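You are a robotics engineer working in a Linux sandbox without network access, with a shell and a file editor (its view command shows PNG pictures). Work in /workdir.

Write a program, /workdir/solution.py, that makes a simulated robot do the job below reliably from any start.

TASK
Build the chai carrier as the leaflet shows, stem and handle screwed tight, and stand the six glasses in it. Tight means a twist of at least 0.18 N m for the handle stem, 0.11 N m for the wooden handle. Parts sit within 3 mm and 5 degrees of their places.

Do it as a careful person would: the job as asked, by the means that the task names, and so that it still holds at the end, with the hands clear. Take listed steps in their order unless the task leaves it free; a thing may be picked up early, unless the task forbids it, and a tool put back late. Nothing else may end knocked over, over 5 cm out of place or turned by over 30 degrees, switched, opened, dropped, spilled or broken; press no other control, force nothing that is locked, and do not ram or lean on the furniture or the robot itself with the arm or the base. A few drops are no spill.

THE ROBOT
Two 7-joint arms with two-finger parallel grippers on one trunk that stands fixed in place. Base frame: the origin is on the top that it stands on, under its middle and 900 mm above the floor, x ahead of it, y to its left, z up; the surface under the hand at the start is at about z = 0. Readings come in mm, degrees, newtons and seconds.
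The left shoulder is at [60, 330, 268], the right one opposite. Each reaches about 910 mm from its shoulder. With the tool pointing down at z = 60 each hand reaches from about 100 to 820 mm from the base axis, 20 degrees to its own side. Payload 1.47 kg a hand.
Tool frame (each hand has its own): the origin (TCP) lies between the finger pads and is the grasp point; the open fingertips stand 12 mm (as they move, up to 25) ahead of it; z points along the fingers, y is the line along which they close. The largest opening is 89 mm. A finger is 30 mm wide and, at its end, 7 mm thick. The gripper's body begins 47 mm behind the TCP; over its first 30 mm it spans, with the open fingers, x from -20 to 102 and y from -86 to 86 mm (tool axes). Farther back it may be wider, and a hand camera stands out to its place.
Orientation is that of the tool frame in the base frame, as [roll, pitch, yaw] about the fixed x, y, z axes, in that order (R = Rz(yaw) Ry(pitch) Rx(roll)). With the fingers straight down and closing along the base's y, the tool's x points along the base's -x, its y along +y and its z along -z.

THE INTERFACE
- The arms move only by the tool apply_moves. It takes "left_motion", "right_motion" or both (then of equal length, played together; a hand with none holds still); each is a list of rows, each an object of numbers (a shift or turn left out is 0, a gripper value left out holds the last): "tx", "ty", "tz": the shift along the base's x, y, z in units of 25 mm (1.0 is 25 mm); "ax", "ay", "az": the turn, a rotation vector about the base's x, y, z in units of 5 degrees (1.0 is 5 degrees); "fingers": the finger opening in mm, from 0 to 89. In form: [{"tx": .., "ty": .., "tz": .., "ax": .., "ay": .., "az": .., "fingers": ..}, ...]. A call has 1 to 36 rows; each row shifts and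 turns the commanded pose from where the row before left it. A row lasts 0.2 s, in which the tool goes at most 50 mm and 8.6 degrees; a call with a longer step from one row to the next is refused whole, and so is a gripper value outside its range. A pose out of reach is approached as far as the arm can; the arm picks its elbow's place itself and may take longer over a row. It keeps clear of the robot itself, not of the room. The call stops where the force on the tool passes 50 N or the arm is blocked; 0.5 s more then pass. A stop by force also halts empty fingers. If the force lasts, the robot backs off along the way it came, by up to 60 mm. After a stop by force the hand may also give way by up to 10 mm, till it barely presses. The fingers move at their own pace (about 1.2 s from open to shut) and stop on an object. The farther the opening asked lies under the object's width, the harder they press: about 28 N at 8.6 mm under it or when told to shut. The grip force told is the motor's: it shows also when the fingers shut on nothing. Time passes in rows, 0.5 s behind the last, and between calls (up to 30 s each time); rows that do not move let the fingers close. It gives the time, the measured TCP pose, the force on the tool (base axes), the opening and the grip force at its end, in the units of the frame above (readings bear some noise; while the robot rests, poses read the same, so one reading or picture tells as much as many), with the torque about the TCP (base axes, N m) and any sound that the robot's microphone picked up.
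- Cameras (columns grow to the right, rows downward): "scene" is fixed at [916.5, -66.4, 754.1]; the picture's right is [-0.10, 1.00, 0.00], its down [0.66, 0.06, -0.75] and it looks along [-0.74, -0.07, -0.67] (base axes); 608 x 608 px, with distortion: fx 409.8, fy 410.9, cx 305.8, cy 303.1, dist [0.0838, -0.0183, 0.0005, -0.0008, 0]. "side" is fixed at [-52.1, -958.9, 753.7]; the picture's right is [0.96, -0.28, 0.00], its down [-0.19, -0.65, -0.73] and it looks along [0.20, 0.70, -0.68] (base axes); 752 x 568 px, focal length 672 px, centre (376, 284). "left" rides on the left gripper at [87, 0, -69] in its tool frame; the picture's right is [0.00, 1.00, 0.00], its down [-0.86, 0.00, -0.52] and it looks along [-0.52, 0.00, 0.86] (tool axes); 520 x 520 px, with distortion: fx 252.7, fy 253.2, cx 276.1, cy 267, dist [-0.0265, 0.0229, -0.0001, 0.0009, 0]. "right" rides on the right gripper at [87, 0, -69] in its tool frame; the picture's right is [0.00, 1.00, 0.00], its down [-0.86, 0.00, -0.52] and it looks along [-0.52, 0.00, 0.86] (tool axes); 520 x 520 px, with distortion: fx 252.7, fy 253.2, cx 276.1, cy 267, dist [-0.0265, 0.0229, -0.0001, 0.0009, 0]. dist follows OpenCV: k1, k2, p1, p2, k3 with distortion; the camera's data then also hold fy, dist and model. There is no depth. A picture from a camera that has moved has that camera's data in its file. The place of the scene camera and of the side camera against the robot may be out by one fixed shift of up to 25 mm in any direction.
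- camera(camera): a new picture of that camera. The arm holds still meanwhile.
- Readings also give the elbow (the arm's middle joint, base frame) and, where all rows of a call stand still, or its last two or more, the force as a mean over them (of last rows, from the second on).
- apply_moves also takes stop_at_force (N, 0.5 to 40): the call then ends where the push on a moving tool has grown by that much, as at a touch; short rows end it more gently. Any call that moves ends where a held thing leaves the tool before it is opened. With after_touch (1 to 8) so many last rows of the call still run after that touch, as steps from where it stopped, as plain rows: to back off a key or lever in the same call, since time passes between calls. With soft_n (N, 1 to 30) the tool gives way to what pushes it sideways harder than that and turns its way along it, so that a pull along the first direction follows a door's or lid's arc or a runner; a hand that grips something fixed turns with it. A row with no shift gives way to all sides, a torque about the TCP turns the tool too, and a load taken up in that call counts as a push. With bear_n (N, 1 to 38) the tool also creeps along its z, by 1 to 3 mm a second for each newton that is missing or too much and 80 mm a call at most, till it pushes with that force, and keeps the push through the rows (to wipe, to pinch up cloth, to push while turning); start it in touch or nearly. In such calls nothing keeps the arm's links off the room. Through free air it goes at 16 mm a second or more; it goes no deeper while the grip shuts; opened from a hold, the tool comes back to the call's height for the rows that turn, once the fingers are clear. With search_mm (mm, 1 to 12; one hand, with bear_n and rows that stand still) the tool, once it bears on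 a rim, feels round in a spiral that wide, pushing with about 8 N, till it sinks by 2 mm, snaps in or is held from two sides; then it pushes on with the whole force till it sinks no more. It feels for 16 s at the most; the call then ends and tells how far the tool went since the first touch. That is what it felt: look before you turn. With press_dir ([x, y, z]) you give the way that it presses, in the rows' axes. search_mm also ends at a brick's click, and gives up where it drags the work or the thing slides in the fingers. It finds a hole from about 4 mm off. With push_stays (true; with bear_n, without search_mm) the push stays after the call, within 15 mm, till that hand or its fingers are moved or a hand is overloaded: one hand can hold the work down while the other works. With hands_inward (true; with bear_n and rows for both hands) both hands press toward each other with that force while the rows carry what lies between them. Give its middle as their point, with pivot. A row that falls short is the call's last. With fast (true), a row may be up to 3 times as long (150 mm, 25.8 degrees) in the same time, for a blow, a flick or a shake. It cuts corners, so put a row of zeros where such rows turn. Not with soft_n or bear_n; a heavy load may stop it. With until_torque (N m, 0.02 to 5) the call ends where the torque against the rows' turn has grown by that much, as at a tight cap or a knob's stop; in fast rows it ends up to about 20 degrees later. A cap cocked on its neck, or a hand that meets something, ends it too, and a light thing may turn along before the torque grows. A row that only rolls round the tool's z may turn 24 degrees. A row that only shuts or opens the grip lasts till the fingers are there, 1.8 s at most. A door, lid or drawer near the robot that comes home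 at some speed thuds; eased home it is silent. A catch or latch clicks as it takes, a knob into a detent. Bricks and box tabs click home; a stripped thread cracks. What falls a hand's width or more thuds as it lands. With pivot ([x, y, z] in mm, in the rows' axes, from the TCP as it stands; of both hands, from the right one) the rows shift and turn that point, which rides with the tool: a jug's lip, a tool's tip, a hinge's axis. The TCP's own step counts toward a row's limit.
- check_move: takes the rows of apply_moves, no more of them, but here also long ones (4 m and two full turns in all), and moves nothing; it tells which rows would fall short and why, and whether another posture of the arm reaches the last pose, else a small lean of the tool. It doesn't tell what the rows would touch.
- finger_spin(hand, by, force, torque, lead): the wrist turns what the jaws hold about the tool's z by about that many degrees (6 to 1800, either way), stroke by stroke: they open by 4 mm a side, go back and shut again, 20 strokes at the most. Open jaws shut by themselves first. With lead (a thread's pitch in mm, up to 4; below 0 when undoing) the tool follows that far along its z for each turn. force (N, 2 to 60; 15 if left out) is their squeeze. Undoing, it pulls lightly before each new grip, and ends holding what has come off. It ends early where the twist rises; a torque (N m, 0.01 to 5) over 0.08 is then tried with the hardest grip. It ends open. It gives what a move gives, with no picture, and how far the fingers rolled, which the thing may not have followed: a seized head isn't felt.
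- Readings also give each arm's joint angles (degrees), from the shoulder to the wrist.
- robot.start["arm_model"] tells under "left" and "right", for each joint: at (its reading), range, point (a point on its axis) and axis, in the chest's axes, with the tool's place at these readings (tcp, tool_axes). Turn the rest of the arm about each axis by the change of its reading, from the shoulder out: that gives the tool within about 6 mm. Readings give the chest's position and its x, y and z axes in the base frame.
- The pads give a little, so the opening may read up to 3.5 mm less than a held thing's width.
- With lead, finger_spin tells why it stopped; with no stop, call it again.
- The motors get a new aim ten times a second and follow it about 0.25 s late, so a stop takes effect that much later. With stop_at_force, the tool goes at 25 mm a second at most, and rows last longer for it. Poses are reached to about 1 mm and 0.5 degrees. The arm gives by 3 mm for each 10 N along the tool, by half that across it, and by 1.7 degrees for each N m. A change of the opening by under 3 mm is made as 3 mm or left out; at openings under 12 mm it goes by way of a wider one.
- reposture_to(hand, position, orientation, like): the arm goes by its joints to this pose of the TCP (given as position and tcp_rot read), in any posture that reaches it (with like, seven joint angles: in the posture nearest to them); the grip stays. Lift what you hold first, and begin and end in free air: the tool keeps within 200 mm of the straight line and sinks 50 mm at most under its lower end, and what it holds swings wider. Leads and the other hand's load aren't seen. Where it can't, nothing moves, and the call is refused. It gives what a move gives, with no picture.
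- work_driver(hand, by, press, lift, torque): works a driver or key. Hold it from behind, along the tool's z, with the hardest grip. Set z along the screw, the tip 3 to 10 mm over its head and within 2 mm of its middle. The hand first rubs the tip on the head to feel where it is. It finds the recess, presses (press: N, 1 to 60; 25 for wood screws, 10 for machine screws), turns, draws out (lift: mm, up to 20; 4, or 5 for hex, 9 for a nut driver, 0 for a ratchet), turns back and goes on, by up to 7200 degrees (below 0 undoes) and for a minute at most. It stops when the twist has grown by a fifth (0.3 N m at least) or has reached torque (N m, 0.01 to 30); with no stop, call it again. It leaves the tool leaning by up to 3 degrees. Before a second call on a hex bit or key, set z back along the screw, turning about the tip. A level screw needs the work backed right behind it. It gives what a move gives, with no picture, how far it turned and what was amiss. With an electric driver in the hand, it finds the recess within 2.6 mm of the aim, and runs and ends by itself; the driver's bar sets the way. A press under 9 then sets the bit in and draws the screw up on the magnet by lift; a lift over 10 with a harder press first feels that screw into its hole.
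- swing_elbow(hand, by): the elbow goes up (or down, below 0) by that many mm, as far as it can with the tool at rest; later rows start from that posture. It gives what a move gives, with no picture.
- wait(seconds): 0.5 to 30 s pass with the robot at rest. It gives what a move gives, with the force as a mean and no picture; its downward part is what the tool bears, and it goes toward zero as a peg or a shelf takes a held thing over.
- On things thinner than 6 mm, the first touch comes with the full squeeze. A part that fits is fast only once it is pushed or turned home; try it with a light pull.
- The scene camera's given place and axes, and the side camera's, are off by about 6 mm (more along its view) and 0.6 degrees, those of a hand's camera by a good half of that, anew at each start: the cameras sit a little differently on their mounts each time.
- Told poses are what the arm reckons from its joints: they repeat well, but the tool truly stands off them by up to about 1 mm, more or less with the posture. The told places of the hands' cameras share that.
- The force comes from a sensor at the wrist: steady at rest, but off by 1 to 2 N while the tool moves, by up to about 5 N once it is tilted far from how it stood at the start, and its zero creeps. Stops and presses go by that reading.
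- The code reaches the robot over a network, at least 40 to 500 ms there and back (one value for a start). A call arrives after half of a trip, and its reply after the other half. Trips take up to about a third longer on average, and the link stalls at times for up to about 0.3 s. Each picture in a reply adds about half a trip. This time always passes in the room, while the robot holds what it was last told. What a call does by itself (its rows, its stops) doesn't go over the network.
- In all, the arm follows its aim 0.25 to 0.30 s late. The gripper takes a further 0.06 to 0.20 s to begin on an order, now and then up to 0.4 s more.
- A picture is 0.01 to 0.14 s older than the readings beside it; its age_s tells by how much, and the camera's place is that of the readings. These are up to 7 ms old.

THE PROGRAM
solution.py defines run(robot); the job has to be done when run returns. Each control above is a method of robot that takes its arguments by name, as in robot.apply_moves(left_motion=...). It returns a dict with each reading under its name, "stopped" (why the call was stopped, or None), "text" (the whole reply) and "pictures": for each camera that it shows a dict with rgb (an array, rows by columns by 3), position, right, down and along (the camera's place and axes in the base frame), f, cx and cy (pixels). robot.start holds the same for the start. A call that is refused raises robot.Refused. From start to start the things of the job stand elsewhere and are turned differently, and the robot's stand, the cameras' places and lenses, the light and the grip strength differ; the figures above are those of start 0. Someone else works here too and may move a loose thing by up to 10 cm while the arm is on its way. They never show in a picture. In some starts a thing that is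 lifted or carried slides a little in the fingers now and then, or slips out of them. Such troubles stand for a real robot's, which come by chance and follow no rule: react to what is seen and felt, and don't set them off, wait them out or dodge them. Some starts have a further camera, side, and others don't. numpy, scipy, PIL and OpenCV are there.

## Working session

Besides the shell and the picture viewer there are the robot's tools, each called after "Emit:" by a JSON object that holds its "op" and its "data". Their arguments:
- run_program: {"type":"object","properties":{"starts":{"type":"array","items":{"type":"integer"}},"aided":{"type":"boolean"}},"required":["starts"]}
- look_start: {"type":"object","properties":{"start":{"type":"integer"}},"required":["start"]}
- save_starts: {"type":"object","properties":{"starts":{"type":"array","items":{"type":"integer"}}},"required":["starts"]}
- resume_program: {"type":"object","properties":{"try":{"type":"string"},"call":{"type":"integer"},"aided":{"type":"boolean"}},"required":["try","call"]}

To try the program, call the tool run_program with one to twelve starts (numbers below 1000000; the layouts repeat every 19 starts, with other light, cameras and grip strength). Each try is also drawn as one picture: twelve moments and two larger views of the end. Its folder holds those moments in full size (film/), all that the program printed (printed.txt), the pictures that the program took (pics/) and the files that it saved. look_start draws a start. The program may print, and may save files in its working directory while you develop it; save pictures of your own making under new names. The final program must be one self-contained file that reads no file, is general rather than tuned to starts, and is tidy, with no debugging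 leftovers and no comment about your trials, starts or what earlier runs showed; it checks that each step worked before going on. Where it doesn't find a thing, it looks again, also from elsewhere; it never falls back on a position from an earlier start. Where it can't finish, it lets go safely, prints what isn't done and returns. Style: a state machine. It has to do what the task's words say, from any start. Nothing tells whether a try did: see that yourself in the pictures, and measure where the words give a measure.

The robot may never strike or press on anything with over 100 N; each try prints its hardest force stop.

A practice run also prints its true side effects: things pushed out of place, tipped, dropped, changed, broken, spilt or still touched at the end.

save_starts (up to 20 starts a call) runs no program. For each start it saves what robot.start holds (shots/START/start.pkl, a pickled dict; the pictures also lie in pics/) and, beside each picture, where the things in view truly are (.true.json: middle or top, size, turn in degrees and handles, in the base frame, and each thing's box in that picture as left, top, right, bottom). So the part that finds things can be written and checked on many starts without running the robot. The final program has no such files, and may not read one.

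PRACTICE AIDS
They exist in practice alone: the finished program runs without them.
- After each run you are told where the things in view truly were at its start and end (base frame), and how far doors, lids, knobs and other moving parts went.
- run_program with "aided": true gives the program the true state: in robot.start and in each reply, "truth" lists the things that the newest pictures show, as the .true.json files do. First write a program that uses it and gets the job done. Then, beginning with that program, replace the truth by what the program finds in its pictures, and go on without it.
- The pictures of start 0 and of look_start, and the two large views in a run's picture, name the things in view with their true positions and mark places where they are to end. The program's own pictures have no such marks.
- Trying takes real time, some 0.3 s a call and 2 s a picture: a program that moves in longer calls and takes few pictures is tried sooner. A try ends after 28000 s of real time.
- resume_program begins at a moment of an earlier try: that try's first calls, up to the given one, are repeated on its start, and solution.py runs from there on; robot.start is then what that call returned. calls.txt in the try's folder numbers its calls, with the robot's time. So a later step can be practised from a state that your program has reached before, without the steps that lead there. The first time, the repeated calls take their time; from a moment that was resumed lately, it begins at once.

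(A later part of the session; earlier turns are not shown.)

```bash
cd /workdir && cat src/a_head.py src/b_things.py src/c_body.py
```

```text
"""Builds the chai carrier: pillars, rack, stem, six glasses, wooden handle.

Lengths are in mm, angles in degrees, poses are 4 x 4 matrices in the base frame.
"""
from collections import namedtuple

import cv2
import numpy as np
from scipy.ndimage import gaussian_filter, map_coordinates
from scipy.optimize import least_squares, minimize
from scipy.sparse.csgraph import dijkstra
from scipy.spatial.transform import Rotation

UP = np.array([0., 0., 1.])


class Trouble(Exception):
    """A step did not work out; the state machine looks again and goes on."""


# ---------------------------------------------------------------- poses

def shift(x=0., y=0., z=0.):
    pose = np.eye(4)
    pose[:3, 3] = x, y, z
    return pose


def turn(x=0., y=0., z=0.):
    """The pose of a rotation vector."""
    pose = np.eye(4)
    pose[:3, :3] = Rotation.from_rotvec([x, y, z], degrees=True).as_matrix()
    return pose


def tool(yaw, lean=0.):
    """Fingers down; a positive lean raises the camera's side of the hand."""
    return turn(z=yaw) @ turn(y=lean + 180)


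def inverse(pose):
    return np.linalg.inv(pose)


def apply(pose, points):
    """Maps points by one pose, or by each pose of a stack."""
    return points @ np.swapaxes(pose[..., :3, :3], -1, -2) + pose[..., None, :3, 3]


def heading(vector):
    return np.degrees(np.arctan2(vector[1], vector[0]))


def norm(vectors):
    return np.linalg.norm(vectors, axis=-1)


def circle(count):
    angles = np.arange(count) * 2 * np.pi / count
    return np.c_[np.cos(angles), np.sin(angles), np.zeros(count)]


# ---------------------------------------------------------------- the things

# A shape is a list of pieces round its z axis, measured from its foot:
# (low, high, radius below, radius above, half length, half width, material).
SHAPES = {
    'base': [(0, 16, 0, 0, 130, 84, 'teak'), (16, 78, 4, 4, 0, 0, 'brass')],
    'rack': [(0, 6, 0, 0, 130, 84, 'pine')],
    'pillar': [(10, 50, 7, 7, 0, 0, 'brass'), (50, 59, 4, 4, 0, 0, 'brass'), (0, 10, 4, 4, 0, 0, 'brass')],
    'stem': [(0, 4, 13.5, 13.5, 0, 0, 'brass'), (4, 58, 8.5, 8.5, 0, 0, 'brass'), (58, 78, 12, 12, 0, 0, 'brass'),
             (78, 90, 3.5, 3.5, 0, 0, 'brass')],
    'handle': [(14, 32, 0, 0, 40, 10, 'teak'), (0, 14, 12, 12, 0, 0, 'brass')],
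    'glass': [(0, 85, 20, 29, 0, 0, 'glass')],
    'rest': [(0, 20, 0, 0, 50, 98, None)],
    'board': [(0, 16, 0, 0, 32, 25, None)],
    'column': [(0, 14, 63, 63, 0, 0, None), (14, 270, 46, 46, 0, 0, None)],
    'mast': [(0, 70, 46, 46, 0, 0, None), (70, 112, 0, 0, 62, 26, None), (112, 800, 22, 22, 0, 0, None)],
}
CORNERS = np.array([(x, y, 16.) for x in (-118, 118) for y in (-72, 72)])
PADS = np.array([(x, y, 16.) for x in (0, -78, 78) for y in (-44, 44)])
RACK_SEAT, STEM_SEAT, HANDLE_SEAT = 56, 62, 140


def rims(piece, count=24):
    """Points round the lower and the upper edge of a piece."""
    low, high, below, above, length, width, _ = piece
    ring = circle(count)
    box = np.clip(1.5 * ring, -1, 1) * (length, width, 0)
    return np.r_[box + below * ring + low * UP, box + above * ring + high * UP]


class Thing:
    def __init__(self, kind, pose):
        self.kind, self.pose, self.pieces = kind, pose, SHAPES[kind]
        self.points = np.concatenate([rims(piece) for piece in self.pieces])
        self.seat = None  # its pose on the base, once it is built in

    @property
    def place(self):
        return self.pose[:3, 3]

    @property
    def upright(self):
        return self.pose[2, 2] > .9

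    def distance(self, points):
        """How far each point lies outside the thing."""
        x, y, z = np.moveaxis((points - self.place) @ self.pose[:3, :3], -1, 0)
        nearest = np.inf
        for low, high, below, above, length, width, _ in self.pieces:
            flat = box_distance(abs(x) - length, abs(y) - width) - np.interp(z, (low, high), (below, above))
            nearest = np.minimum(nearest, box_distance(flat, np.maximum(low - z, z - high)))
        return nearest


def box_distance(a, b):
    return np.hypot(np.maximum(a, 0), np.maximum(b, 0)) + np.minimum(np.maximum(a, b), 0)


class World:
    """What is known of the table: the things on it, and how far out it is free."""

    AMPLE = 50

    def __init__(self):
        self.things = []
        self.edge = 400.

    def all(self, kind):
        return [thing for thing in self.things if thing.kind == kind]

    def one(self, kind):
        found = self.all(kind)
        if not found:
            raise Trouble(f'the {kind} was not found')
        return found[0]

    def loose(self, *kinds):
        return [thing for thing in self.things if thing.kind in kinds and thing.seat is None]

    def carrier(self):
        return [thing for thing in self.things if thing.kind == 'base' or thing.seat is not None]

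    def move(self, thing, pose):
        thing.pose = pose
        if thing.kind == 'base':
            for part in self.things:
                if part.seat is not None:
                    part.pose = pose @ part.seat

    def room(self, centres, radii, ignore=()):
        """The least gap between each set of balls and the things."""
        gaps = np.full(centres.shape[:-1], 2. * self.AMPLE)
        low = centres[..., 2] - radii < 200 + self.AMPLE
        points, nearest = centres[low], gaps[low]
        for thing in self.things:
            if thing not in ignore:
                near = norm(points - thing.place) < norm(thing.points).max() + 2 * self.AMPLE
                nearest[near] = np.minimum(nearest[near], thing.distance(points[near]))
        gaps[low] = nearest
        return np.minimum((gaps - radii).min(-1), self.AMPLE)

    def margin(self, centres, radii):
        """The least gap to the part of the table behind the parts, where the leaflet and other things stand."""
        x, z = centres[..., 0], centres[..., 2]
        gaps = np.minimum(box_distance(self.edge + 45 - x, z - 290), box_distance(self.edge + 20 - x, z - 45))
        return np.minimum((gaps - radii).min(-1), self.AMPLE)


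# ---------------------------------------------------------------- the robot's body

def fingertip(opening):
    """How far the fingertips stand ahead of the TCP."""
    return np.sqrt(55 ** 2 - (opening / 2 - 9) ** 2) - 30


def hand_balls(opening):
    """Balls (x, y, z, radius) that fill the gripper, in the tool frame."""
    tip, half = fingertip(opening), opening / 2
    balls = [(0, y, -67, 23) for y in (-31, 0, 31)] + [(0, y, -105, 33) for y in (-18, 18)]
    balls += [(0, 0, -140, 42), (0, 0, -180, 42), (0, 42, -172, 14), (-42, 0, -96, 19), (58, 0, -105, 14),
              (90, 0, -78, 23)]
    for side in (-1, 1):
        balls += [(0, side * (half + 15), tip - 50, 16), (0, side * (half + 30), tip - 70, 18)]
        balls += [(x * (15.5 - r), side * (half + r), tip - back, r)
                  for back, r in ((4, 4), (17, 4.5), (31, 5.5)) for x in (-1, 0, 1)]
    return np.array(balls, float)


class Chain:
    """Kinematics and bulk of one arm, for stacks of postures."""

    def __init__(self, model, chest):
        self.rest = np.array(model['at'], float)
        self.low, self.high = np.array(model['range'], float).T
        self.points = np.array(model['point'], float) + chest
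        self.axes = np.array(model['axis'], float) / norm(model['axis'])[:, None]
        self.tcp = shift(*(np.array(model['tcp']) + chest))
        self.tcp[:3, :3] = Rotation.from_matrix(np.transpose(model['tool_axes'])).as_matrix()
        self.shoulder, self.side = self.points[0], np.sign(self.axes[0, 2])
        self.twists = np.zeros((7, 4, 4))
        self.twists[:, :3, :3] = [np.cross(np.eye(3), axis) for axis in self.axes]
        self.twists[:, :3, 3] = np.cross(self.points, self.axes)
        _, across2, upper, across4, fore, across6, along = self.axes * self.side
        shoulder, elbow, wrist, flange = self.points[[1, 3, 5, 6]]
        balls = [(0, shoulder - 15 * across2, 52), (0, shoulder - 15 * across2 - 60 * UP, 50),
                 (1, shoulder + 68 * across2, 47), (1, shoulder + 68 * across2 + 80 * upper, 45),
                 (1, shoulder + 30 * across2 + 130 * upper, 45), (1, shoulder + 175 * upper, 46),
                 (2, shoulder + 235 * upper, 46), (2, elbow + 30 * across4, 47), (3, elbow - 55 * across4, 45),
                 (3, wrist - 275 * fore - 25 * across4, 45), (3, wrist - 210 * fore, 44),
                 (4, wrist - 150 * fore, 42), (4, wrist - 95 * fore - 35 * across6, 38),
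                 (4, wrist - 50 * fore - 55 * across6, 34), (4, wrist - 55 * across6, 35),
                 (5, wrist, 42), (5, flange - 100 * along, 43), (5, flange - 60 * along, 42)]
        self.links, self.centres, self.radii = (np.array(column) for column in zip(*balls))

    def frames(self, postures):
        angles = np.radians(postures - self.rest)[..., None, None]
        frames = np.eye(4) + np.sin(angles) * self.twists + (1 - np.cos(angles)) * (self.twists @ self.twists)
        for joint in range(1, 7):
            frames[:, joint] = frames[:, joint - 1] @ frames[:, joint]
        return frames

    def poses(self, postures):
        return self.frames(postures)[:, 6] @ self.tcp

    def balls(self, postures):
        return apply(self.frames(postures)[:, self.links], self.centres[:, None])[:, :, 0]

    def solve(self, poses, postures, rounds=30):
        """The postures next to the given ones that reach the poses, and which of them do."""
        for _ in range(rounds):
            frames = self.frames(postures)
            now = frames[:, 6] @ self.tcp
            spin = Rotation.from_matrix(poses[:, :3, :3] @ now[:, :3, :3].swapaxes(1, 2)).as_rotvec()
            miss = np.c_[(poses - now)[:, :3, 3] / 300, spin]
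            axes = (frames[..., :3, :3] @ self.axes[..., None])[..., 0]
            levers = now[:, None, :3, 3] - apply(frames, self.points[:, None])[:, :, 0]
            gain = np.concatenate([np.cross(axes, levers) / 300, axes], 2)
            step = gain @ np.linalg.solve(gain.swapaxes(1, 2) @ gain + 1e-3 * np.eye(6), miss[..., None])
            step = np.degrees(step[..., 0])
            postures = postures + step / np.maximum(1, abs(step).max(1, keepdims=True) / 25)
            postures[:, 6] = (postures[:, 6] + 180) % 360 - 180
            postures[:, :6] = np.clip(postures[:, :6], self.low[:6] + 4, self.high[:6] - 4)
        return postures, (norm(miss) < .002) & (abs(postures[:, 6]) < self.high[6] - 5)

    def seeds(self, poses):
        """First guesses for each pose: the elbow up or swung out, the wrist plain or turned."""
        shapes = [(0, 0, 0, 120, 0, 60, 0), (35, 0, -45, 130, -30, 60, 0), (-35, 0, 45, 130, 30, 60, 0),
                  (0, -10, 0, 150, 70, 70, 0), (0, -10, 0, 150, -70, 70, 0)]
        seeds = np.tile(np.array(shapes, float), (len(poses), 1, 1))
        wrists = poses[:, :3, 3] - 247 * poses[:, :3, 2] - self.shoulder
        seeds[..., 0] += self.side * heading(wrists.T)[:, None]
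        return seeds

    def strain(self, postures):
        """The cost of a posture: twisted, near a joint's end, or near a singularity."""
        room = np.minimum(postures - self.low, self.high - postures)
        return (abs(postures) @ [.02, 0, .1, 0, .08, 0, .01] + np.maximum(0, 16 - room).sum(1)
                + np.maximum(0, 22 - postures[:, 5]) + np.maximum(0, 45 - postures[:, 3]))
```

```bash
cd /workdir && cat src/d_arm.py src/f_plan.py
```

```text
# ---------------------------------------------------------------- moving an arm

Station = namedtuple('Station', 'cost pose hover posture')
Station.__doc__ = 'A tool pose that is reached straight down from a hover pose, held in this posture.'


class Arm(Chain):
    PARK = np.array([-88., -30, 0, 125, 0, 85, 0])
    BODY_GAP = 14  # kept to the robot itself
    TRAVEL_GAPS = 25, 10, 22  # kept between stations, in the order of clearance()

    def __init__(self, robot, name, readings, world):
        super().__init__(robot.start['arm_model'][name], np.array(robot.start['chest position']))
        self.robot, self.name, self.readings, self.world = robot, name, readings, world
        self.aim = self.pose  # the commanded pose, which is steadier than the measured one
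        self.load = None
        self.hold = np.eye(4)  # the load's pose in the tool frame
        self.other = None
        self.random = np.random.default_rng(0)
        self.trunk = [Thing('mast', shift())]
        self.trunk += [Thing('column', shift(self.shoulder[0], side * self.shoulder[1])) for side in (-1, 1)]

    def read(self, name):
        return np.array(self.readings[f'{self.name}_{name}'], float)

    @property
    def pose(self):
        pose = shift(*self.read('position'))
        pose[:3, :3] = Rotation.from_euler('xyz', self.read('tcp_rot'), degrees=True).as_matrix()
        return pose

    @property
    def posture(self):
        return self.read('joint angles')

    @property
    def opening(self):
        return float(self.read('gripper_width'))

    @property
    def push(self):
        """The upward force on the tool."""
        return self.read('wrist_force')[2]

    # Planning

    def bulk(self, opening, load=None, hold=None):
        """The balls of the hand and of what it holds."""
        balls = hand_balls(opening)
        if load is None:
            return balls
        return np.r_[balls, np.c_[apply(hold, load.points), np.zeros(len(load.points))]]

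    def clearance(self, postures, bulk, ignore):
        """For each posture the gaps to the things and the table, to the far clutter, and to the robot itself."""
        own, moving = self.balls(postures), self.links >= 4
        centres = np.concatenate([own[:, moving], apply(self.poses(postures), bulk[:, :3])], 1)
        radii = np.r_[self.radii[moving], bulk[:, 3]]
        room = np.minimum(self.world.room(centres, radii, ignore), (centres[..., 2] - radii).min(1))
        slack = np.where(radii > 0, radii, -self.BODY_GAP)  # a load may come nearer than the arm may
        body = np.min([(part.distance(centres) - slack).min(1) for part in self.trunk], 0)
        inner, outer = self.links <= 1, self.links >= 2
        body = np.minimum(body, ball_gap(centres, radii, own[:, inner], self.radii[inner]))
        fore, hand = (self.links == 3) | (self.links == 4), len(radii) - len(bulk)
        far = np.r_[np.zeros(hand, bool), bulk[:, 2] > -145]
        body = np.minimum(body, ball_gap(centres[:, far], radii[far], own[:, fore], self.radii[fore]))
        partner = self.other.posture[None]
        partner_hand = hand_balls(self.other.opening)[:13]
        others = np.concatenate([self.other.balls(partner), apply(self.other.poses(partner), partner_hand[:, :3])], 1)
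        body = np.minimum(body, ball_gap(
            np.concatenate([centres, own[:, outer]], 1), np.r_[radii, self.radii[outer]],
            others, np.r_[self.other.radii, partner_hand[:, 3]] + 18))
        return np.c_[room, self.world.margin(centres, radii), body]

    def stations(self, poses, costs, bulk, ignore, height):
        """The stations for those poses that can be reached from the hover height, cheapest first."""
        poses, shares = np.array(poses), np.array([0, .06, .15, .27, .4, .6, .8, 1])
        lines = np.repeat(poses[:, None], len(shares), 1)
        lines[..., 2, 3] += np.maximum(height - poses[:, 2, 3:], 0) * shares
        hand = bulk[bulk[:, 3] > 0]
        centres, radii = apply(lines, hand[:, :3]), 1.15 * hand[:, 3]
        room = self.world.room(centres, radii, ignore).min(1)
        margin = self.world.margin(centres, radii).min(1)
        costs = costs + 120 / (2 + np.maximum(room, 0)) + .5 * np.maximum(0, 20 - margin) + 2 * np.maximum(0, -margin)
        index = np.flatnonzero((room > 1) & (margin > -25) & ((centres[:, 0, :, 2] - radii).min(1) > .5))
        if not len(index):
            return []
        seeds = self.seeds(poses[index])
        index = np.repeat(index, seeds.shape[1])
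        postures, extra = seeds.reshape(-1, 7), np.zeros(len(index))
        for level in (0, 2, 4, 5, 6, 7):
            before = postures
            postures, good = self.solve(lines[index, level], before, 6 if level else 30)
            if level:
                good &= abs(postures - before).max(1) < 30
            index, postures, extra = index[good], postures[good], extra[good]
            if not len(index):
                return []
            _, margin, body = self.clearance(postures, bulk, ignore).T
            wrist = self.world.room(self.balls(postures), self.radii, ignore)
            extra = np.maximum(extra, self.strain(postures) + np.maximum(0, 30 - body))
            good = (body > self.BODY_GAP) & (wrist > 10) & (margin > -25)
            index, postures, extra = index[good], postures[good], extra[good]
            if not len(index):
                return []
        total = costs[index] + extra + .01 * abs(postures - self.posture).sum(1)
        best = {}
        for row in np.argsort(total):
            best.setdefault(index[row], Station(total[row], poses[index[row]], lines[index[row], -1], postures[row]))
        return list(best.values())

    def route(self, goal):
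        """Postures that lead to the goal by straight, clear joint moves."""
        bulk, ignore = self.bulk(self.opening, self.load, self.hold), [self.load]
        ends = np.array([self.posture, goal])
        least = np.minimum(self.TRAVEL_GAPS, self.clearance(ends, bulk, ignore).min(0) - 2)

        def clear(postures):
            return (self.clearance(postures, bulk, ignore) > least).all(1)

        mix = self.random.dirichlet((.6, .6, .5), 250) @ np.r_[ends, [(20, -25, 0, 100, 0, 100, 0)]]
        nodes = mix + self.random.normal(size=mix.shape) * self.random.random((250, 1)) * (25, 15, 15, 20, 25, 25, 50)
        nodes = np.clip(nodes, self.low + 8, self.high - 8)
        nodes = np.r_[ends, nodes[clear(nodes)]]
        lengths = 15 + norm((nodes[:, None] - nodes) * (1, 1, 1, 1, .6, .6, .25))
        passed = set()
        for _ in range(400):
            lead = dijkstra(lengths, indices=1, return_predecessors=True)[1]
            path = [0]
            while lead[path[-1]] >= 0:
                path.append(lead[path[-1]])
            if len(path) == 1:
                break
            for a, b in zip(path, path[1:]):
                if (a, b) not in passed and not clear(np.linspace(nodes[a], nodes[b], int(lengths[a, b] / 2))).all():
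                    lengths[a, b] = lengths[b, a] = 0
                    break
                passed.add((a, b))
            else:
                return nodes[path]
        raise Trouble(f'no free way for the {self.name} arm')

    # Acting

    def call(self, control, **arguments):
        """Calls a control of the robot; returns why it stopped early, if it did."""
        try:
            reply = getattr(self.robot, control)(**arguments)
        except self.robot.Refused as refusal:
            raise Trouble(f'{control} was refused: {refusal}')
        self.readings.update(reply)
        return reply['stopped']

    def travel(self, goal, pose=None):
        """Goes through free air to a posture."""
        if abs(goal - self.posture).max() < 1 and pose is None:
            return
        path = self.route(goal)
        steps = np.concatenate([np.linspace(a, b, 2 + int(abs(b - a)[:6].max() / 70))[1:]
                                for a, b in zip(path, path[1:])])
        poses = self.poses(steps)
        if pose is not None:
            poses[-1] = pose
        for posture, aim in zip(steps, poses):
            angles = Rotation.from_matrix(aim[:3, :3]).as_euler('xyz', degrees=True)
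            stopped = self.call('reposture_to', hand=self.name, position=aim[:3, 3].tolist(),
                                orientation=angles.tolist(), like=posture.tolist())
            self.aim = self.pose if stopped else aim
            if stopped:
                raise Trouble(stopped)

    def rows(self, poses, pace):
        """Rows that lead from the commanded pose through the poses, at this many mm a row."""
        rows = []
        for a, b in zip([self.aim] + poses, poses):
            spin = Rotation.from_matrix(b[:3, :3] @ a[:3, :3].T).as_rotvec(degrees=True)
            step = (b - a)[:3, 3]
            count = 1 + int(max(norm(step) / pace, norm(spin) / 8))
            values = np.r_[step / 25, spin / 5] / count
            rows += [dict(zip(('tx', 'ty', 'tz', 'ax', 'ay', 'az'), values.tolist()))] * count
        return rows

    def reaches(self, pose):
        reply = self.robot.check_move(**{f'{self.name}_motion': self.rows([pose], 30)})
        if 'fall short' in reply['text']:
            print('   check', reply['text'])
        return 'fall short' not in reply['text']

    def glide(self, *poses, pace=30, **options):
        """Moves the tool along straight lines; returns why it stopped early, if it did."""
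        rows = self.rows(list(poses), pace)
        for first in range(0, len(rows), 36):
            stopped = self.call('apply_moves', **{f'{self.name}_motion': rows[first:first + 36]}, **options)
            if stopped:
                break
        astray = norm((self.pose - poses[-1])[:3, 3]) > 6
        self.aim = self.pose if stopped or options or astray else poses[-1]
        return stopped or ('the arm fell short' if astray else None)

    def move(self, *poses, **options):
        stopped = self.glide(*poses, **options)
        if stopped:
            raise Trouble(stopped)

    def fingers(self, opening):
        self.call('apply_moves', **{f'{self.name}_motion': [{'fingers': float(opening)}]})


def ball_gap(centres, radii, others, other_radii):
    squares = (centres ** 2).sum(-1)[:, :, None] + (others ** 2).sum(-1)[:, None] - 2 * centres @ others.swapaxes(1, 2)
    return (np.sqrt(np.maximum(squares, 0)) - radii[:, None] - other_radii).min((1, 2))


# ---------------------------------------------------------------- choosing grips and places

# For each kind: height of the grip on its axis, width there, opening to come with, TCP height to carry at.
Handling = namedtuple('Handling', 'height width opening hover')
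HANDLING = {
    'base': Handling(70, 8, 30, 200),
    'rack': Handling(14, 42, 60, 170),
    'pillar': Handling(49, 14, 28, 180),
    'stem': Handling(72, 24, 42, 200),
    'handle': Handling(31, 20, 44, 230),
    'glass': Handling(77, 58, 69, 235),
}
Grip = namedtuple('Grip', 'cost pose width opening')
Grip.__doc__ = "The tool's pose in the frame of the thing that it holds."
Plan = namedtuple('Plan', 'cost arm grip picks')


def spins(kind):
    """The turns about its own axis that leave a thing looking the same."""
    return [turn(z=angle) for angle in range(0, 360, 180 if kind in ('rack', 'handle') else 15)]


def grips(thing, leans):
    """The ways to hold the thing as it stands or lies now, cheapest first."""
    height, width, opening, _ = HANDLING[thing.kind]
    if thing.kind == 'rack':
        webs = [Grip(0, shift(0, 0, height) @ tool(0), width, opening)]
        webs += [Grip(25, shift(x, 0, height) @ tool(0), width, opening) for x in (-78, 78)]
        return webs + [Grip(35, shift(x, y, height) @ tool(90), width - 10, opening - 10)
                       for x in (-39, 39) for y in (-44, 44)]
    if thing.upright:
        return [Grip(abs(lean), shift(z=height) @ tool(0, lean), width, opening) for lean in leans]
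    # A thing that lies is taken aslant near its top to be stood up, or anyhow to be laid down elsewhere.
    choices = [(height - 4, width, lean, .5 * max(0, abs(lean) - 45))
               for lean in (-45, -30, -60, 60, 75, -75, 90, -90, 110, -110, -125)]
    if thing.kind == 'stem':
        choices += [(31, 17, lean, abs(abs(lean) - 90)) for lean in (90, -90, 72, -72, 110, -110)]
    found = []
    for height, width, lean, cost in choices:
        sin, cos = np.sin(np.radians(abs(lean))), np.cos(np.radians(lean))
        back = max(0, fingertip(width) + (15.5 * abs(cos) + 2.5 - lying_height(thing.kind)) / sin)
        found.append(Grip(cost, shift(z=height - 14 * cos) @ tool(0, lean) @ shift(z=-back), width, width + 14))
    return sorted(found, key=lambda grip: grip.cost)


def lying_height(kind):
    """How high the axis of a round thing is above the table when it lies."""
    return {'pillar': 7., 'stem': 12.5, 'glass': 26.}[kind]


def lying(place, direction):
    """The pose of a round thing whose axis points this way, with its own x axis upward."""
    return shift(*place) @ turn(z=direction + 180) @ turn(y=-90)


class Planner:
    def __init__(self, world, arms):
        self.world, self.arms = world, arms

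    def picks(self, arm, thing, grip):
        turns = spins(thing.kind) if thing.upright else [np.eye(4), turn(z=180)]
        poses = [thing.pose @ spin @ grip.pose for spin in turns]
        poses = [pose for pose in poses if pose[2, 2] < -.4]
        ignore = [thing] + (self.world.all('rest') if thing.kind == 'rack' else [])
        bulk = arm.bulk(grip.opening, thing, inverse(grip.pose))
        return arm.stations(poses, 0, bulk, ignore, HANDLING[thing.kind].hover) if poses else []

    def places(self, arm, thing, grip, targets):
        """Stations that put the thing, held so, at one of the (cost, pose) targets."""
        poses = [pose @ grip.pose for _, pose in targets]
        bulk = arm.bulk(grip.opening, thing, inverse(grip.pose))
        costs = np.array([cost for cost, _ in targets])
        return arm.stations(poses, costs, bulk, [thing], HANDLING[thing.kind].hover)

    def plan(self, thing, targets, leans=(0, 15, -15, 30, -30, 45)):
        """The cheapest arm and grip that take the thing from where it is to a target, if any does."""
        best = None
        for grip in grips(thing, leans):
            if best and best.cost < grip.cost + 30:
                break
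            for arm in self.arms:
                picks = self.picks(arm, thing, grip)
                places = picks and self.places(arm, thing, grip, targets)
                if places and (not best or grip.cost + picks[0].cost + places[0].cost < best.cost):
                    best = Plan(grip.cost + picks[0].cost + places[0].cost, arm, grip, picks)
        return best

    def spots(self, thing, avoid=(), count=8):
        """Free (cost, place) spots on the table, well apart, the handiest for both arms first."""
        x, y = np.meshgrid(np.arange(110, self.world.edge - 30, 15), np.arange(-450, 451, 15))
        grid = np.c_[x.ravel(), y.ravel(), np.full(x.size, 12.)]
        others = [other for other in self.world.things if other is not thing] + self.arms[0].trunk + list(avoid)
        gaps = np.min([other.distance(grid + other.place[2] * UP) for other in others], 0)
        gaps -= {'glass': 29, 'stem': 25}.get(thing.kind, 40)
        costs = 800 / np.clip(gaps, 1, 70) + 30 * (norm(grid - thing.place) < 60)
        for arm in self.arms:
            reach = norm((grid - arm.shoulder)[:, :2])
            costs += .5 * np.maximum(0, 240 - reach) + .15 * np.maximum(0, reach - 540)
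        found = []
        for index in np.argsort(costs):
            if gaps[index] > 20 and len(found) < count and all(norm(grid[index] - place) > 60 for _, place in found):
                found.append((costs[index], grid[index] * (1, 1, 0)))
        return found

    def site(self):
        """Where the base should stand for the build, and the loose things that are in its way there."""
        base, right = self.world.one('base'), self.arms[0]
        steps = np.arange(-240, 241, 12)
        moves = np.array(np.meshgrid(steps, steps, np.arange(-90, 91, 10))).reshape(3, -1).T

        def poses(moves):
            stack = np.tile(base.pose, (len(moves), 1, 1))
            stack[:, :3, :3] = Rotation.from_euler('z', moves[:, 2:], degrees=True).as_matrix() @ base.pose[:3, :3]
            stack[:, :2, 3] += moves[:, :2]
            return stack

        stack = poses(moves)
        corners, centres = apply(stack, CORNERS)[..., :2], stack[:, :2, 3]
        reaches = np.array([norm(corners - arm.shoulder[:2]) for arm in self.arms])
        good = (reaches.min((0, 2)) > 122) & (norm(corners - right.shoulder[:2]).max(1) < 600)
        good &= (norm(corners).min(1) > 105) & (norm(centres) > 190) & (centres[:, 0] < self.world.edge - 85)
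        good &= (corners[..., 0].min(1) > 40) & (corners[..., 0].max(1) < self.world.edge)
        costs = norm(moves * (1, 1, 2)) + 60 * moves.any(1) + 3 * np.maximum(0, 150 - reaches.min((0, 2)))
        moves, costs = moves[good], costs[good]
        loose = self.world.loose('glass', 'stem')
        fixed = self.world.loose('rack', 'rest', 'board') + right.trunk
        blocked = np.zeros((len(loose + fixed), len(moves)), bool)
        for row, thing in enumerate(loose + fixed):
            points = apply(thing.pose, thing.points)
            points = np.c_[points[:, :2], np.full(len(points), 8.)][points[:, 2] < 40]
            margin = min(12, base.distance(points).min() - .5)
            for share in (.2, .4, .6, .8, 1):
                local = abs(apply(inverse(poses(moves * share)), points))
                blocked[row] |= box_distance(local[..., 0] - 130, local[..., 1] - 84).min(1) < margin
        costs = costs + 150 * blocked[:len(loose)].sum(0) + 1e6 * blocked[len(loose):].any(0)
        if not len(costs) or costs.min() > 1e6:
            return base.pose, []
        best = costs.argmin()
        return poses(moves[best:best + 1])[0], [thing for thing, hit in zip(loose, blocked[:, best]) if hit]
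```

```bash
cd /workdir && cat src/h_job.py dev/x_truth.py dev/x_res.py dev/x_time.py dev/e12.py dev/e13.py
```

```text
# ---------------------------------------------------------------- the job

class Job:
    """The state machine. Each state does one piece of work and names the next state."""

    def __init__(self, robot):
        self.robot, self.world = robot, World()
        readings = dict(robot.start)
        self.arms = right, left = [Arm(robot, name, readings, self.world) for name in ('right', 'left')]
        right.other, left.other = left, right
        self.planner = Planner(self.world, self.arms)
        self.eyes = Eyes(robot, self.world, self.arms)

    # Handling

    def park(self, arm):
        arm.travel(arm.PARK)

    def hover(self, arm, stations):
        """Brings the hand over the first of the stations that the arm can go down to."""
        self.park(arm.other)
        for station in stations[:6]:
            try:
                arm.travel(station.posture, station.hover)
            except Trouble as trouble:
                print('   hover:', trouble)
                continue
            if arm.reaches(station.pose):
                return station
            print('   hover: short', station.posture, arm.posture)
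        raise Trouble(f'the {arm.name} hand cannot get there')

    def pick(self, thing, plan):
        arm, grip = plan.arm, plan.grip
        station = self.hover(arm, plan.picks)
        on_thing = inverse(thing.pose) @ station.pose
        self.eyes.locate(arm, thing)
        pose = thing.pose @ on_thing
        arm.fingers(grip.opening)
        arm.move(shift(z=station.hover[2, 3] - pose[2, 3]) @ pose)
        arm.move(shift(z=45) @ pose)
        arm.move(pose, pace=8)
        arm.fingers(0 if grip.width < 20 else grip.width - 10)
        print('   pick', thing.kind, thing.place, arm.name, 'w', arm.opening, 'F', arm.read('wrist_force'), arm.posture)
        if abs(arm.opening - grip.width) > 5:
            raise Trouble(f'the grip on the {thing.kind} is wrong')
        arm.load, arm.hold = thing, inverse(grip.pose)
        return shift(z=station.hover[2, 3] - pose[2, 3]) @ pose

    def fetch(self, thing, targets, plan):
        """Picks the thing up and brings it over the best target; returns its pose there."""
        arm = plan.arm
        top = self.pick(thing, plan)
        arm.move(shift(z=20) @ arm.aim, pace=6)
        arm.move(top)
        station = self.hover(arm, self.planner.places(arm, thing, plan.grip, targets))
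        return station.pose @ arm.hold

    def release(self, arm, pose, seat=None):
        thing = arm.load
        arm.fingers(min(arm.opening + (9 if thing.kind == 'glass' else 16), 89))
        arm.load, thing.seat = None, seat
        self.world.move(thing, pose)
        arm.move(shift(z=30) @ arm.aim, pace=8)
        arm.move(shift(z=HANDLING[thing.kind].hover - arm.aim[2, 3]) @ arm.aim)

    def set_down(self, arm, pose):
        down = pose @ inverse(arm.hold)
        arm.move(shift(z=12) @ down)
        arm.glide(shift(z=-5) @ down, pace=2, stop_at_force=3)
        print('   set down', (arm.pose - down)[:3, 3], arm.read('wrist_force'))
        self.release(arm, pose)

    def set_aside(self, thing, avoid=()):
        """Moves a thing to a free spot: upright if one grip does that, else turned so that the next does."""
        spots = self.planner.spots(thing, avoid)
        targets = [(cost, shift(*place) @ spin) for cost, place in spots for spin in spins('stem')[::2]]
        plan = thing.kind != 'pillar' and self.planner.plan(thing, targets)
        if not thing.upright and (not plan or plan.cost > 110):
            width = HANDLING[thing.kind].width
            middle = max(piece[1] for piece in thing.pieces) / 2
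            targets = [(cost, lying(place + width / 2 * UP, direction) @ shift(z=-middle))
                       for cost, place in spots for direction in range(0, 360, 30)]
            grip = grips(thing, ())[0]
            flipped = [(cost, pose @ turn(z=180)) for cost, pose in targets]
            after = [(station.cost, station.pose @ inverse(grip.pose) @ spin) for arm in self.arms
                     for station in self.planner.places(arm, thing, grip, flipped)[:15]
                     for spin in (np.eye(4), turn(z=180))]
            targets, plan = after, after and self.planner.plan(thing, after)
        if not plan:
            raise Trouble(f'no grip moves the {thing.kind}')
        self.set_down(plan.arm, self.fetch(thing, targets, plan))

    def bring(self, thing, seats, **choices):
        """Brings a thing over one of its seats on the base; returns the arm and that seat, or None."""
        base = self.world.one('base')
        targets = [(0, base.pose @ seat @ spin) for seat in seats for spin in spins('rack' if thing.kind == 'rack' else 'stem')]
        plan = self.planner.plan(thing, targets, **choices)
        if not plan:
            self.set_aside(thing)
            return None, None
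        seat = inverse(base.pose) @ self.fetch(thing, targets, plan)
        self.eyes.inspect(plan.arm, base=True)
        return plan.arm, seat

    def insert(self, arm, seat, depth, pitch=1.2):
        """Lowers the load into a seat that it enters this far above its end, trying round about if it lands on the rim."""
        home = self.world.one('base').pose @ seat @ inverse(arm.hold)
        arm.move(shift(z=depth + 14) @ home)
        arm.move(shift(z=depth + 4) @ home, pace=4)
        free = arm.push
        for offset in np.r_[[(0, 0, 0)], circle(6), 2 * circle(12)] * pitch:
            arm.move(shift(*offset + (depth + 2.5) * UP) @ home, shift(*offset + (depth - 3) * UP) @ home, pace=1.5)
            print('   peck', offset[:2], (arm.pose - home)[:3, 3], arm.read('wrist_force'))
            if arm.push - free < 3:
                return shift(*offset) @ home, free
            arm.move(shift(z=5.5) @ arm.aim)
        raise Trouble(f'the {arm.load.kind} does not go in')

    def seat(self, arm, seat, depth, **options):
        home, free = self.insert(arm, seat, depth, **options)
        arm.move(shift(z=-.8) @ home, pace=3)
        print('   seated', (arm.pose - home)[:3, 3], arm.read('wrist_force'))
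        self.release(arm, self.world.one('base').pose @ seat, seat)

    def open_seats(self, kind, places):
        taken = [thing.seat[:3, 3] for thing in self.world.all(kind) if thing.seat is not None]
        return [shift(*place) for place in places if all(norm(place - other) > 20 for other in taken)]

    def nearest(self, kind):
        loose = self.world.loose(kind)
        if not loose:
            raise Trouble(f'no loose {kind} was found')
        return min(loose, key=lambda thing: norm(thing.place - self.world.one('base').place))

    # States

    def survey(self):
        self.eyes.survey(self.park)
        return self.site if not self.world.carrier()[1:] else self.pillars

    def site(self):
        base = self.world.one('base')
        pose, in_way = self.planner.site()
        if in_way:
            self.set_aside(in_way[0], [Thing('base', pose)])
            return self.site
        if abs(pose - base.pose).max() > .01:
            print('   site', (pose - base.pose)[:2, 3], heading(pose[:, 0]) - heading(base.pose[:, 0]))
            plan = self.planner.plan(base, [(0, pose @ spin) for spin in spins('base')], leans=(0,))
            arm, move = plan.arm, pose @ inverse(base.pose)
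            self.pick(base, plan)
            arm.move(shift(z=6) @ arm.aim, pace=3)
            arm.move(move @ arm.aim, pace=10)
            arm.glide(shift(z=-9) @ arm.aim, pace=2, stop_at_force=5)
            self.release(arm, pose)
        return self.pillars

    def pillars(self):
        seats = self.open_seats('pillar', CORNERS - 10 * UP)
        if not seats:
            return self.rack
        arm, seat = self.bring(self.nearest('pillar'), seats)
        if arm:
            self.seat(arm, seat, 10)
        return self.pillars

    def rack(self):
        rack = self.world.one('rack')
        if rack.seat is not None:
            return self.stem
        arm, seat = self.bring(rack, [shift(z=RACK_SEAT)])
        if arm:
            self.seat(arm, seat, 8)
        return self.rack

    def stem(self):
        stem = self.world.one('stem')
        if not stem.upright:
            self.set_aside(stem)
            return self.stem
        arm, seat = self.bring(stem, [shift(z=STEM_SEAT)], leans=(0,))
        if arm:
            home = self.world.one('base').pose @ seat @ inverse(arm.hold)
            arm.move(shift(z=25) @ home)
            return None
        return self.stem

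    def run(self):
        state, troubles = self.survey, 0
        while state:
            try:
                print(state.__name__, self.arms[0].readings['clock'])
                state = state()
            except Trouble as trouble:
                print('TROUBLE', trouble)
                troubles += 1
                if troubles > 4 or 'left the tool' not in str(trouble):
                    return
                for arm in self.arms:
                    if arm.load:
                        print('   lost at', arm.pose[:3, 3], 'w', arm.opening)
                        arm.fingers(HANDLING[arm.load.kind].opening)
                        arm.load = None
                        arm.move(shift(z=240 - arm.aim[2, 3]) @ arm.aim)
                state = self.survey


def run(robot):
    Job(robot).run()
# ---- aided stand-in for the eyes (development only)
import pickle
np.set_printoptions(precision=1,suppress=True,linewidth=170)
KINDS={'carrier base':'base','glass rack':'rack','brass pillar':'pillar','chai glass':'glass','handle stem':'stem','wooden handle':'handle'}
def true_pose(t):
    k=KINDS[t['name']]; c=np.array(t['centre'],float)
    half={'base':39,'rack':3,'pillar':30,'glass':42.5,'handle':16,'stem':45}[k]
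    if t['tilt']>60 and k in('stem','pillar','glass'): return lying(c,t['yaw'])@shift(z=-half)
    return shift(*c)@turn(z=t['yaw'])@shift(z=-half)
class Eyes:
    def __init__(s,robot,world,arms): s.robot,s.world,s.arms=robot,world,arms; s.n=0
    def snap(s,arm,tag):
        r=s.robot.camera(camera=arm.name); d=dict(r['pictures'][arm.name]); d['truth']=r.get('truth'); d['tool']=arm.pose; d['w']=arm.opening; d['arm']=arm.name
        d['load']=arm.load and arm.load.kind; d['hold']=arm.hold
        pickle.dump(d,open(f'p{s.n:03d}_{tag}.pkl','wb')); s.n+=1
        return [t for t in r['truth'] if t['name'] in KINDS]
    def survey(s,park):
        seen={}
        for arm,ys in zip(s.arms,((-540,-330,-110),(-40,170,380))):
            park(arm.other)
            for y in ys:
                poses=[shift(x,y,380)@tool(yaw,lean) for x in(330,) for yaw,lean in((0,15),(180,22),(20,15),(-20,15))]
                st=arm.stations(poses,np.array([0,10,5,5]),arm.bulk(89),[],0)[0]
                arm.travel(st.posture,st.hover)
                for t in s.snap(arm,'survey'): seen[t['name'],tuple(t['centre'])]=t
        w=s.world; old=[t for t in w.things if t.seat is not None or t.kind in('base','rest','board')]
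        w.things=list(old)
        for t in seen.values():
            k=KINDS[t['name']]; P=true_pose(t)
            if any(o.kind==k and (k=='base' or norm(o.place-P[:3,3])<20) for o in old): continue
            w.things.append(Thing(k,P))
            if not old:
                if k=='rack': w.things.append(Thing('rest',P@shift(z=-20)))
                if k in('pillar','handle'): w.things.append(Thing('board',shift(*P[:2,3])@turn(z=90))); w.edge=P[0,3]+25
    def locate(s,arm,thing):
        ts=[t for t in s.snap(arm,'at_'+thing.kind) if KINDS[t['name']]==thing.kind]
        c=(thing.pose@shift(z=max(p[1] for p in thing.pieces)/2))[:3,3]
        ts=[t for t in ts if norm(t['centre']-c)<35]
        if not ts: raise Trouble(f'the {thing.kind} is not where it was')
        t=min(ts,key=lambda t:norm(t['centre']-c)); P=true_pose(t)
        if not thing.upright: print('      lying',c,heading(thing.pose[:,2]),t['centre'],t['yaw'],t['tilt'])
        if thing.kind in('pillar','glass','stem') and thing.upright or not thing.upright: P[:3,:3]=thing.pose[:3,:3]; P[:3,3]=t['centre']; P=P@shift(z=-max(p[1] for p in thing.pieces)/2)
        s.world.move(thing,P)
    def inspect(s,arm,base=False):
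        T=s.snap(arm,'hold_'+arm.load.kind); P=arm.pose@arm.hold
        half={'base':39,'rack':3,'pillar':30,'glass':42.5,'handle':16,'stem':45}[arm.load.kind]; c=(P@shift(z=half))[:3,3]
        ts=[t for t in T if KINDS[t['name']]==arm.load.kind]
        if ts:
            t=min(ts,key=lambda t:norm(t['centre']-c)); d=(t['centre']-c)@arm.pose[:3,:3]
            print('      in hand',arm.load.kind,d,'tilt',t['tilt'],round(np.degrees(np.arccos(np.clip(P[2,2],-1,1)))),'SLIP' if norm(d)>2.5 else '')
        for t in T:
            if KINDS[t['name']]=='base' and base: s.world.move(s.world.one('base'),true_pose(t))
def txt(r): print('   >>',' | '.join(l for l in r['text'].split('\n') if not l.startswith(('left_','chest','clock','left j','right_elbow','right joints'))))
def resumed(robot,built=True):
    j=Job(robot); j.eyes.n=100; w=j.world; seen={}
    for c in('scene','right','left'):
        for t in robot.camera(camera=c)['truth']:
            if t['name'] in KINDS: seen[t['name'],tuple(t['centre'])]=t
    w.things=[Thing(KINDS[t['name']],true_pose(t)) for t in seen.values()]; w.edge=454.
    b=w.one('base')
    for t in w.things:
        s=inverse(b.pose)@t.pose
        if t is not b and abs(s[0,3])<130 and abs(s[1,3])<84 and t.upright and t.place[2]<145: t.seat=s
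    return j,j.arms[0],j.arms[1]
import time, collections, atexit
SPENT=collections.defaultdict(lambda:[0,0.,0.])
class Timed:
    def __init__(s,r): s.r=r; s.start=r.start; s.Refused=r.Refused; s.clock=r.start.get('clock',0); s.t0=time.time()
    def __getattr__(s,n):
        def f(**k):
            t=time.time(); out=getattr(s.r,n)(**k); e=SPENT[n]; e[0]+=1; e[1]+=time.time()-t
            if 'clock' in out: e[2]+=out['clock']-s.clock; s.clock=out['clock']
            return out
        return f
    def report(s): print('TIME',round(time.time()-s.t0),'cpu',round(time.process_time()),{k:[round(x) for x in v] for k,v in SPENT.items()})
def run(robot):
    j,a,l=resumed(robot); w=j.world; h='right'
    def st(tag,names=('handle stem','carrier base')):
        r=robot.camera(camera='scene')
        print(tag,a.pose[:3,3],'q7',a.posture[6],'F',a.read('wrist_force'),'T',a.readings[h+'_torque'],'w',a.opening,[(t['name'][:9],t['centre'],t['yaw'],t['tilt']) for t in r['truth'] if t['name'] in names],a.readings['clock'])
    def roll(deg,step,pitch=1.25,**k):
        n=int(np.ceil(abs(deg)/step)); q=a.posture[6]
        s=a.call('apply_moves',right_motion=[{'az':-deg/n/5,'tz':-pitch*deg/n/360/25}]*n,**k); a.aim=a.pose
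        print('   roll',deg,'->',round(a.posture[6]-q,1),'z',a.pose[2,3],'F',a.read('wrist_force'),'T',a.readings[h+'_torque'],s and s[:90],[l for l in a.readings['text'].split('\n') if 'ound' in l or 'heard' in l])
        return s
    P=a.pose; P=shift(*P[:3,3])@tool(heading(P[:,0])+180)
    a.move(shift(z=50)@P); q,ok=a.solve(a.aim[None],np.array([[33,-42,0,167,0,55,0.]])); q=q[0]; q[6]=-150; a.travel(q); a.move(shift(z=-51)@a.aim)
    for i in range(3):
        a.fingers(10)
        if roll(300,20,until_torque=.05): break
        a.fingers(34); roll(-300,24,0)
    st('tight?')
    for i in range(14):
        roll(3,3)
        if abs(a.readings[h+'_torque'][2])>.27: break
    st('tight')
    a.fingers(40); a.move(shift(z=90)@a.aim)
    w.one('stem').seat=shift(z=62); w.move(w.one('base'),w.one('base').pose)
    for i in range(8):
        seats=j.open_seats('glass',PADS[:2]) or j.open_seats('glass',PADS)
        if not seats: break
        arm,seat=j.bring(j.nearest('glass'),seats)
        if arm:
            pose=w.one('base').pose@seat; down=pose@inverse(arm.hold)
            arm.move(shift(z=60)@down); arm.move(shift(z=12)@down,pace=10); print('    F',arm.read('wrist_force'))
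            arm.glide(shift(z=-5)@down,pace=2,stop_at_force=3); print('    down',(arm.pose-down)[:3,3],arm.read('wrist_force'),arm.readings['clock'])
            j.release(arm,pose,seat)
    arm,seat=j.bring(w.one('handle'),[shift(z=140)],leans=(0,))
    home=w.one('base').pose@seat@inverse(arm.hold); arm.move(shift(z=25)@home)
    print(a.glide(shift(z=-25)@a.aim,pace=1,stop_at_force=4)); st('touch',('wooden handle',)); print((a.pose-home)[:3,3])
def run(robot):
    robot=Timed(robot)
    j,a,l=resumed(robot); w=j.world; h='right'
    def st(tag,names=('handle stem','carrier base','wooden handle')):
        r=robot.camera(camera='scene')
        print(tag,a.pose[:3,3],'w',a.opening,[(t['name'][:9],t['centre'],t['yaw'],t['tilt']) for t in r['truth'] if t['name'] in names],a.readings['clock'])
    def roll(deg,step,pitch=1.25,**k):
        n=int(np.ceil(abs(deg)/step)); q=a.posture[6]
        s=a.call('apply_moves',right_motion=[{'az':-deg/n/5,'tz':-pitch*deg/n/360/25}]*n,**k); a.aim=a.pose
        print('   roll',deg,'->',round(a.posture[6]-q,1),'z',a.pose[2,3],'F',a.read('wrist_force'),'T',a.readings[h+'_torque'],s and s[14:60],[l for l in a.readings['text'].split('\n') if 'ound' in l or 'heard' in l])
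        return s
    P=a.pose; P=shift(*P[:3,3])@tool(heading(P[:,0])+180)
    a.move(shift(z=50)@P); q,ok=a.solve(a.aim[None],np.array([[33,-42,0,167,0,55,0.]])); q=q[0]; q[6]=-150; a.travel(q); a.move(shift(z=-51)@a.aim)
    for i in range(4):
        a.fingers(10)
        if roll(270,8,until_torque=.13): break
        a.fingers(34); roll(-270,24,0)
    st('tight?')
    for i in range(12):
        if abs(a.readings[h+'_torque'][2])>.25: break
        roll(3,3)
    st('tight')
    a.fingers(40); a.move(shift(z=90)@a.aim)
    w.one('stem').seat=shift(z=62); w.move(w.one('base'),w.one('base').pose)
    HANDLING['handle']=Handling(31,24,44,230)
    arm,seat=j.bring(w.one('handle'),[shift(z=140)],leans=(0,))
    home=w.one('base').pose@seat@inverse(arm.hold); arm.move(shift(z=25)@home); roll(-160-a.posture[6],24,0)
    print(a.glide(shift(z=-25)@a.aim,pace=1,stop_at_force=4)); st('touch'); print((a.pose-home)[:3,3])
    for i in range(14):
        if roll(180,8 if i>2 else 20,until_torque=.1): break
        a.fingers(44); a.move(shift(z=32)@a.aim); roll(-180,24,0); a.move(shift(z=-32)@a.aim); a.fingers(10)
    st('tight?')
    for i in range(12):
        if abs(a.readings[h+'_torque'][2])>.16: break
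        roll(3,3)
    st('tight'); robot.report()
```

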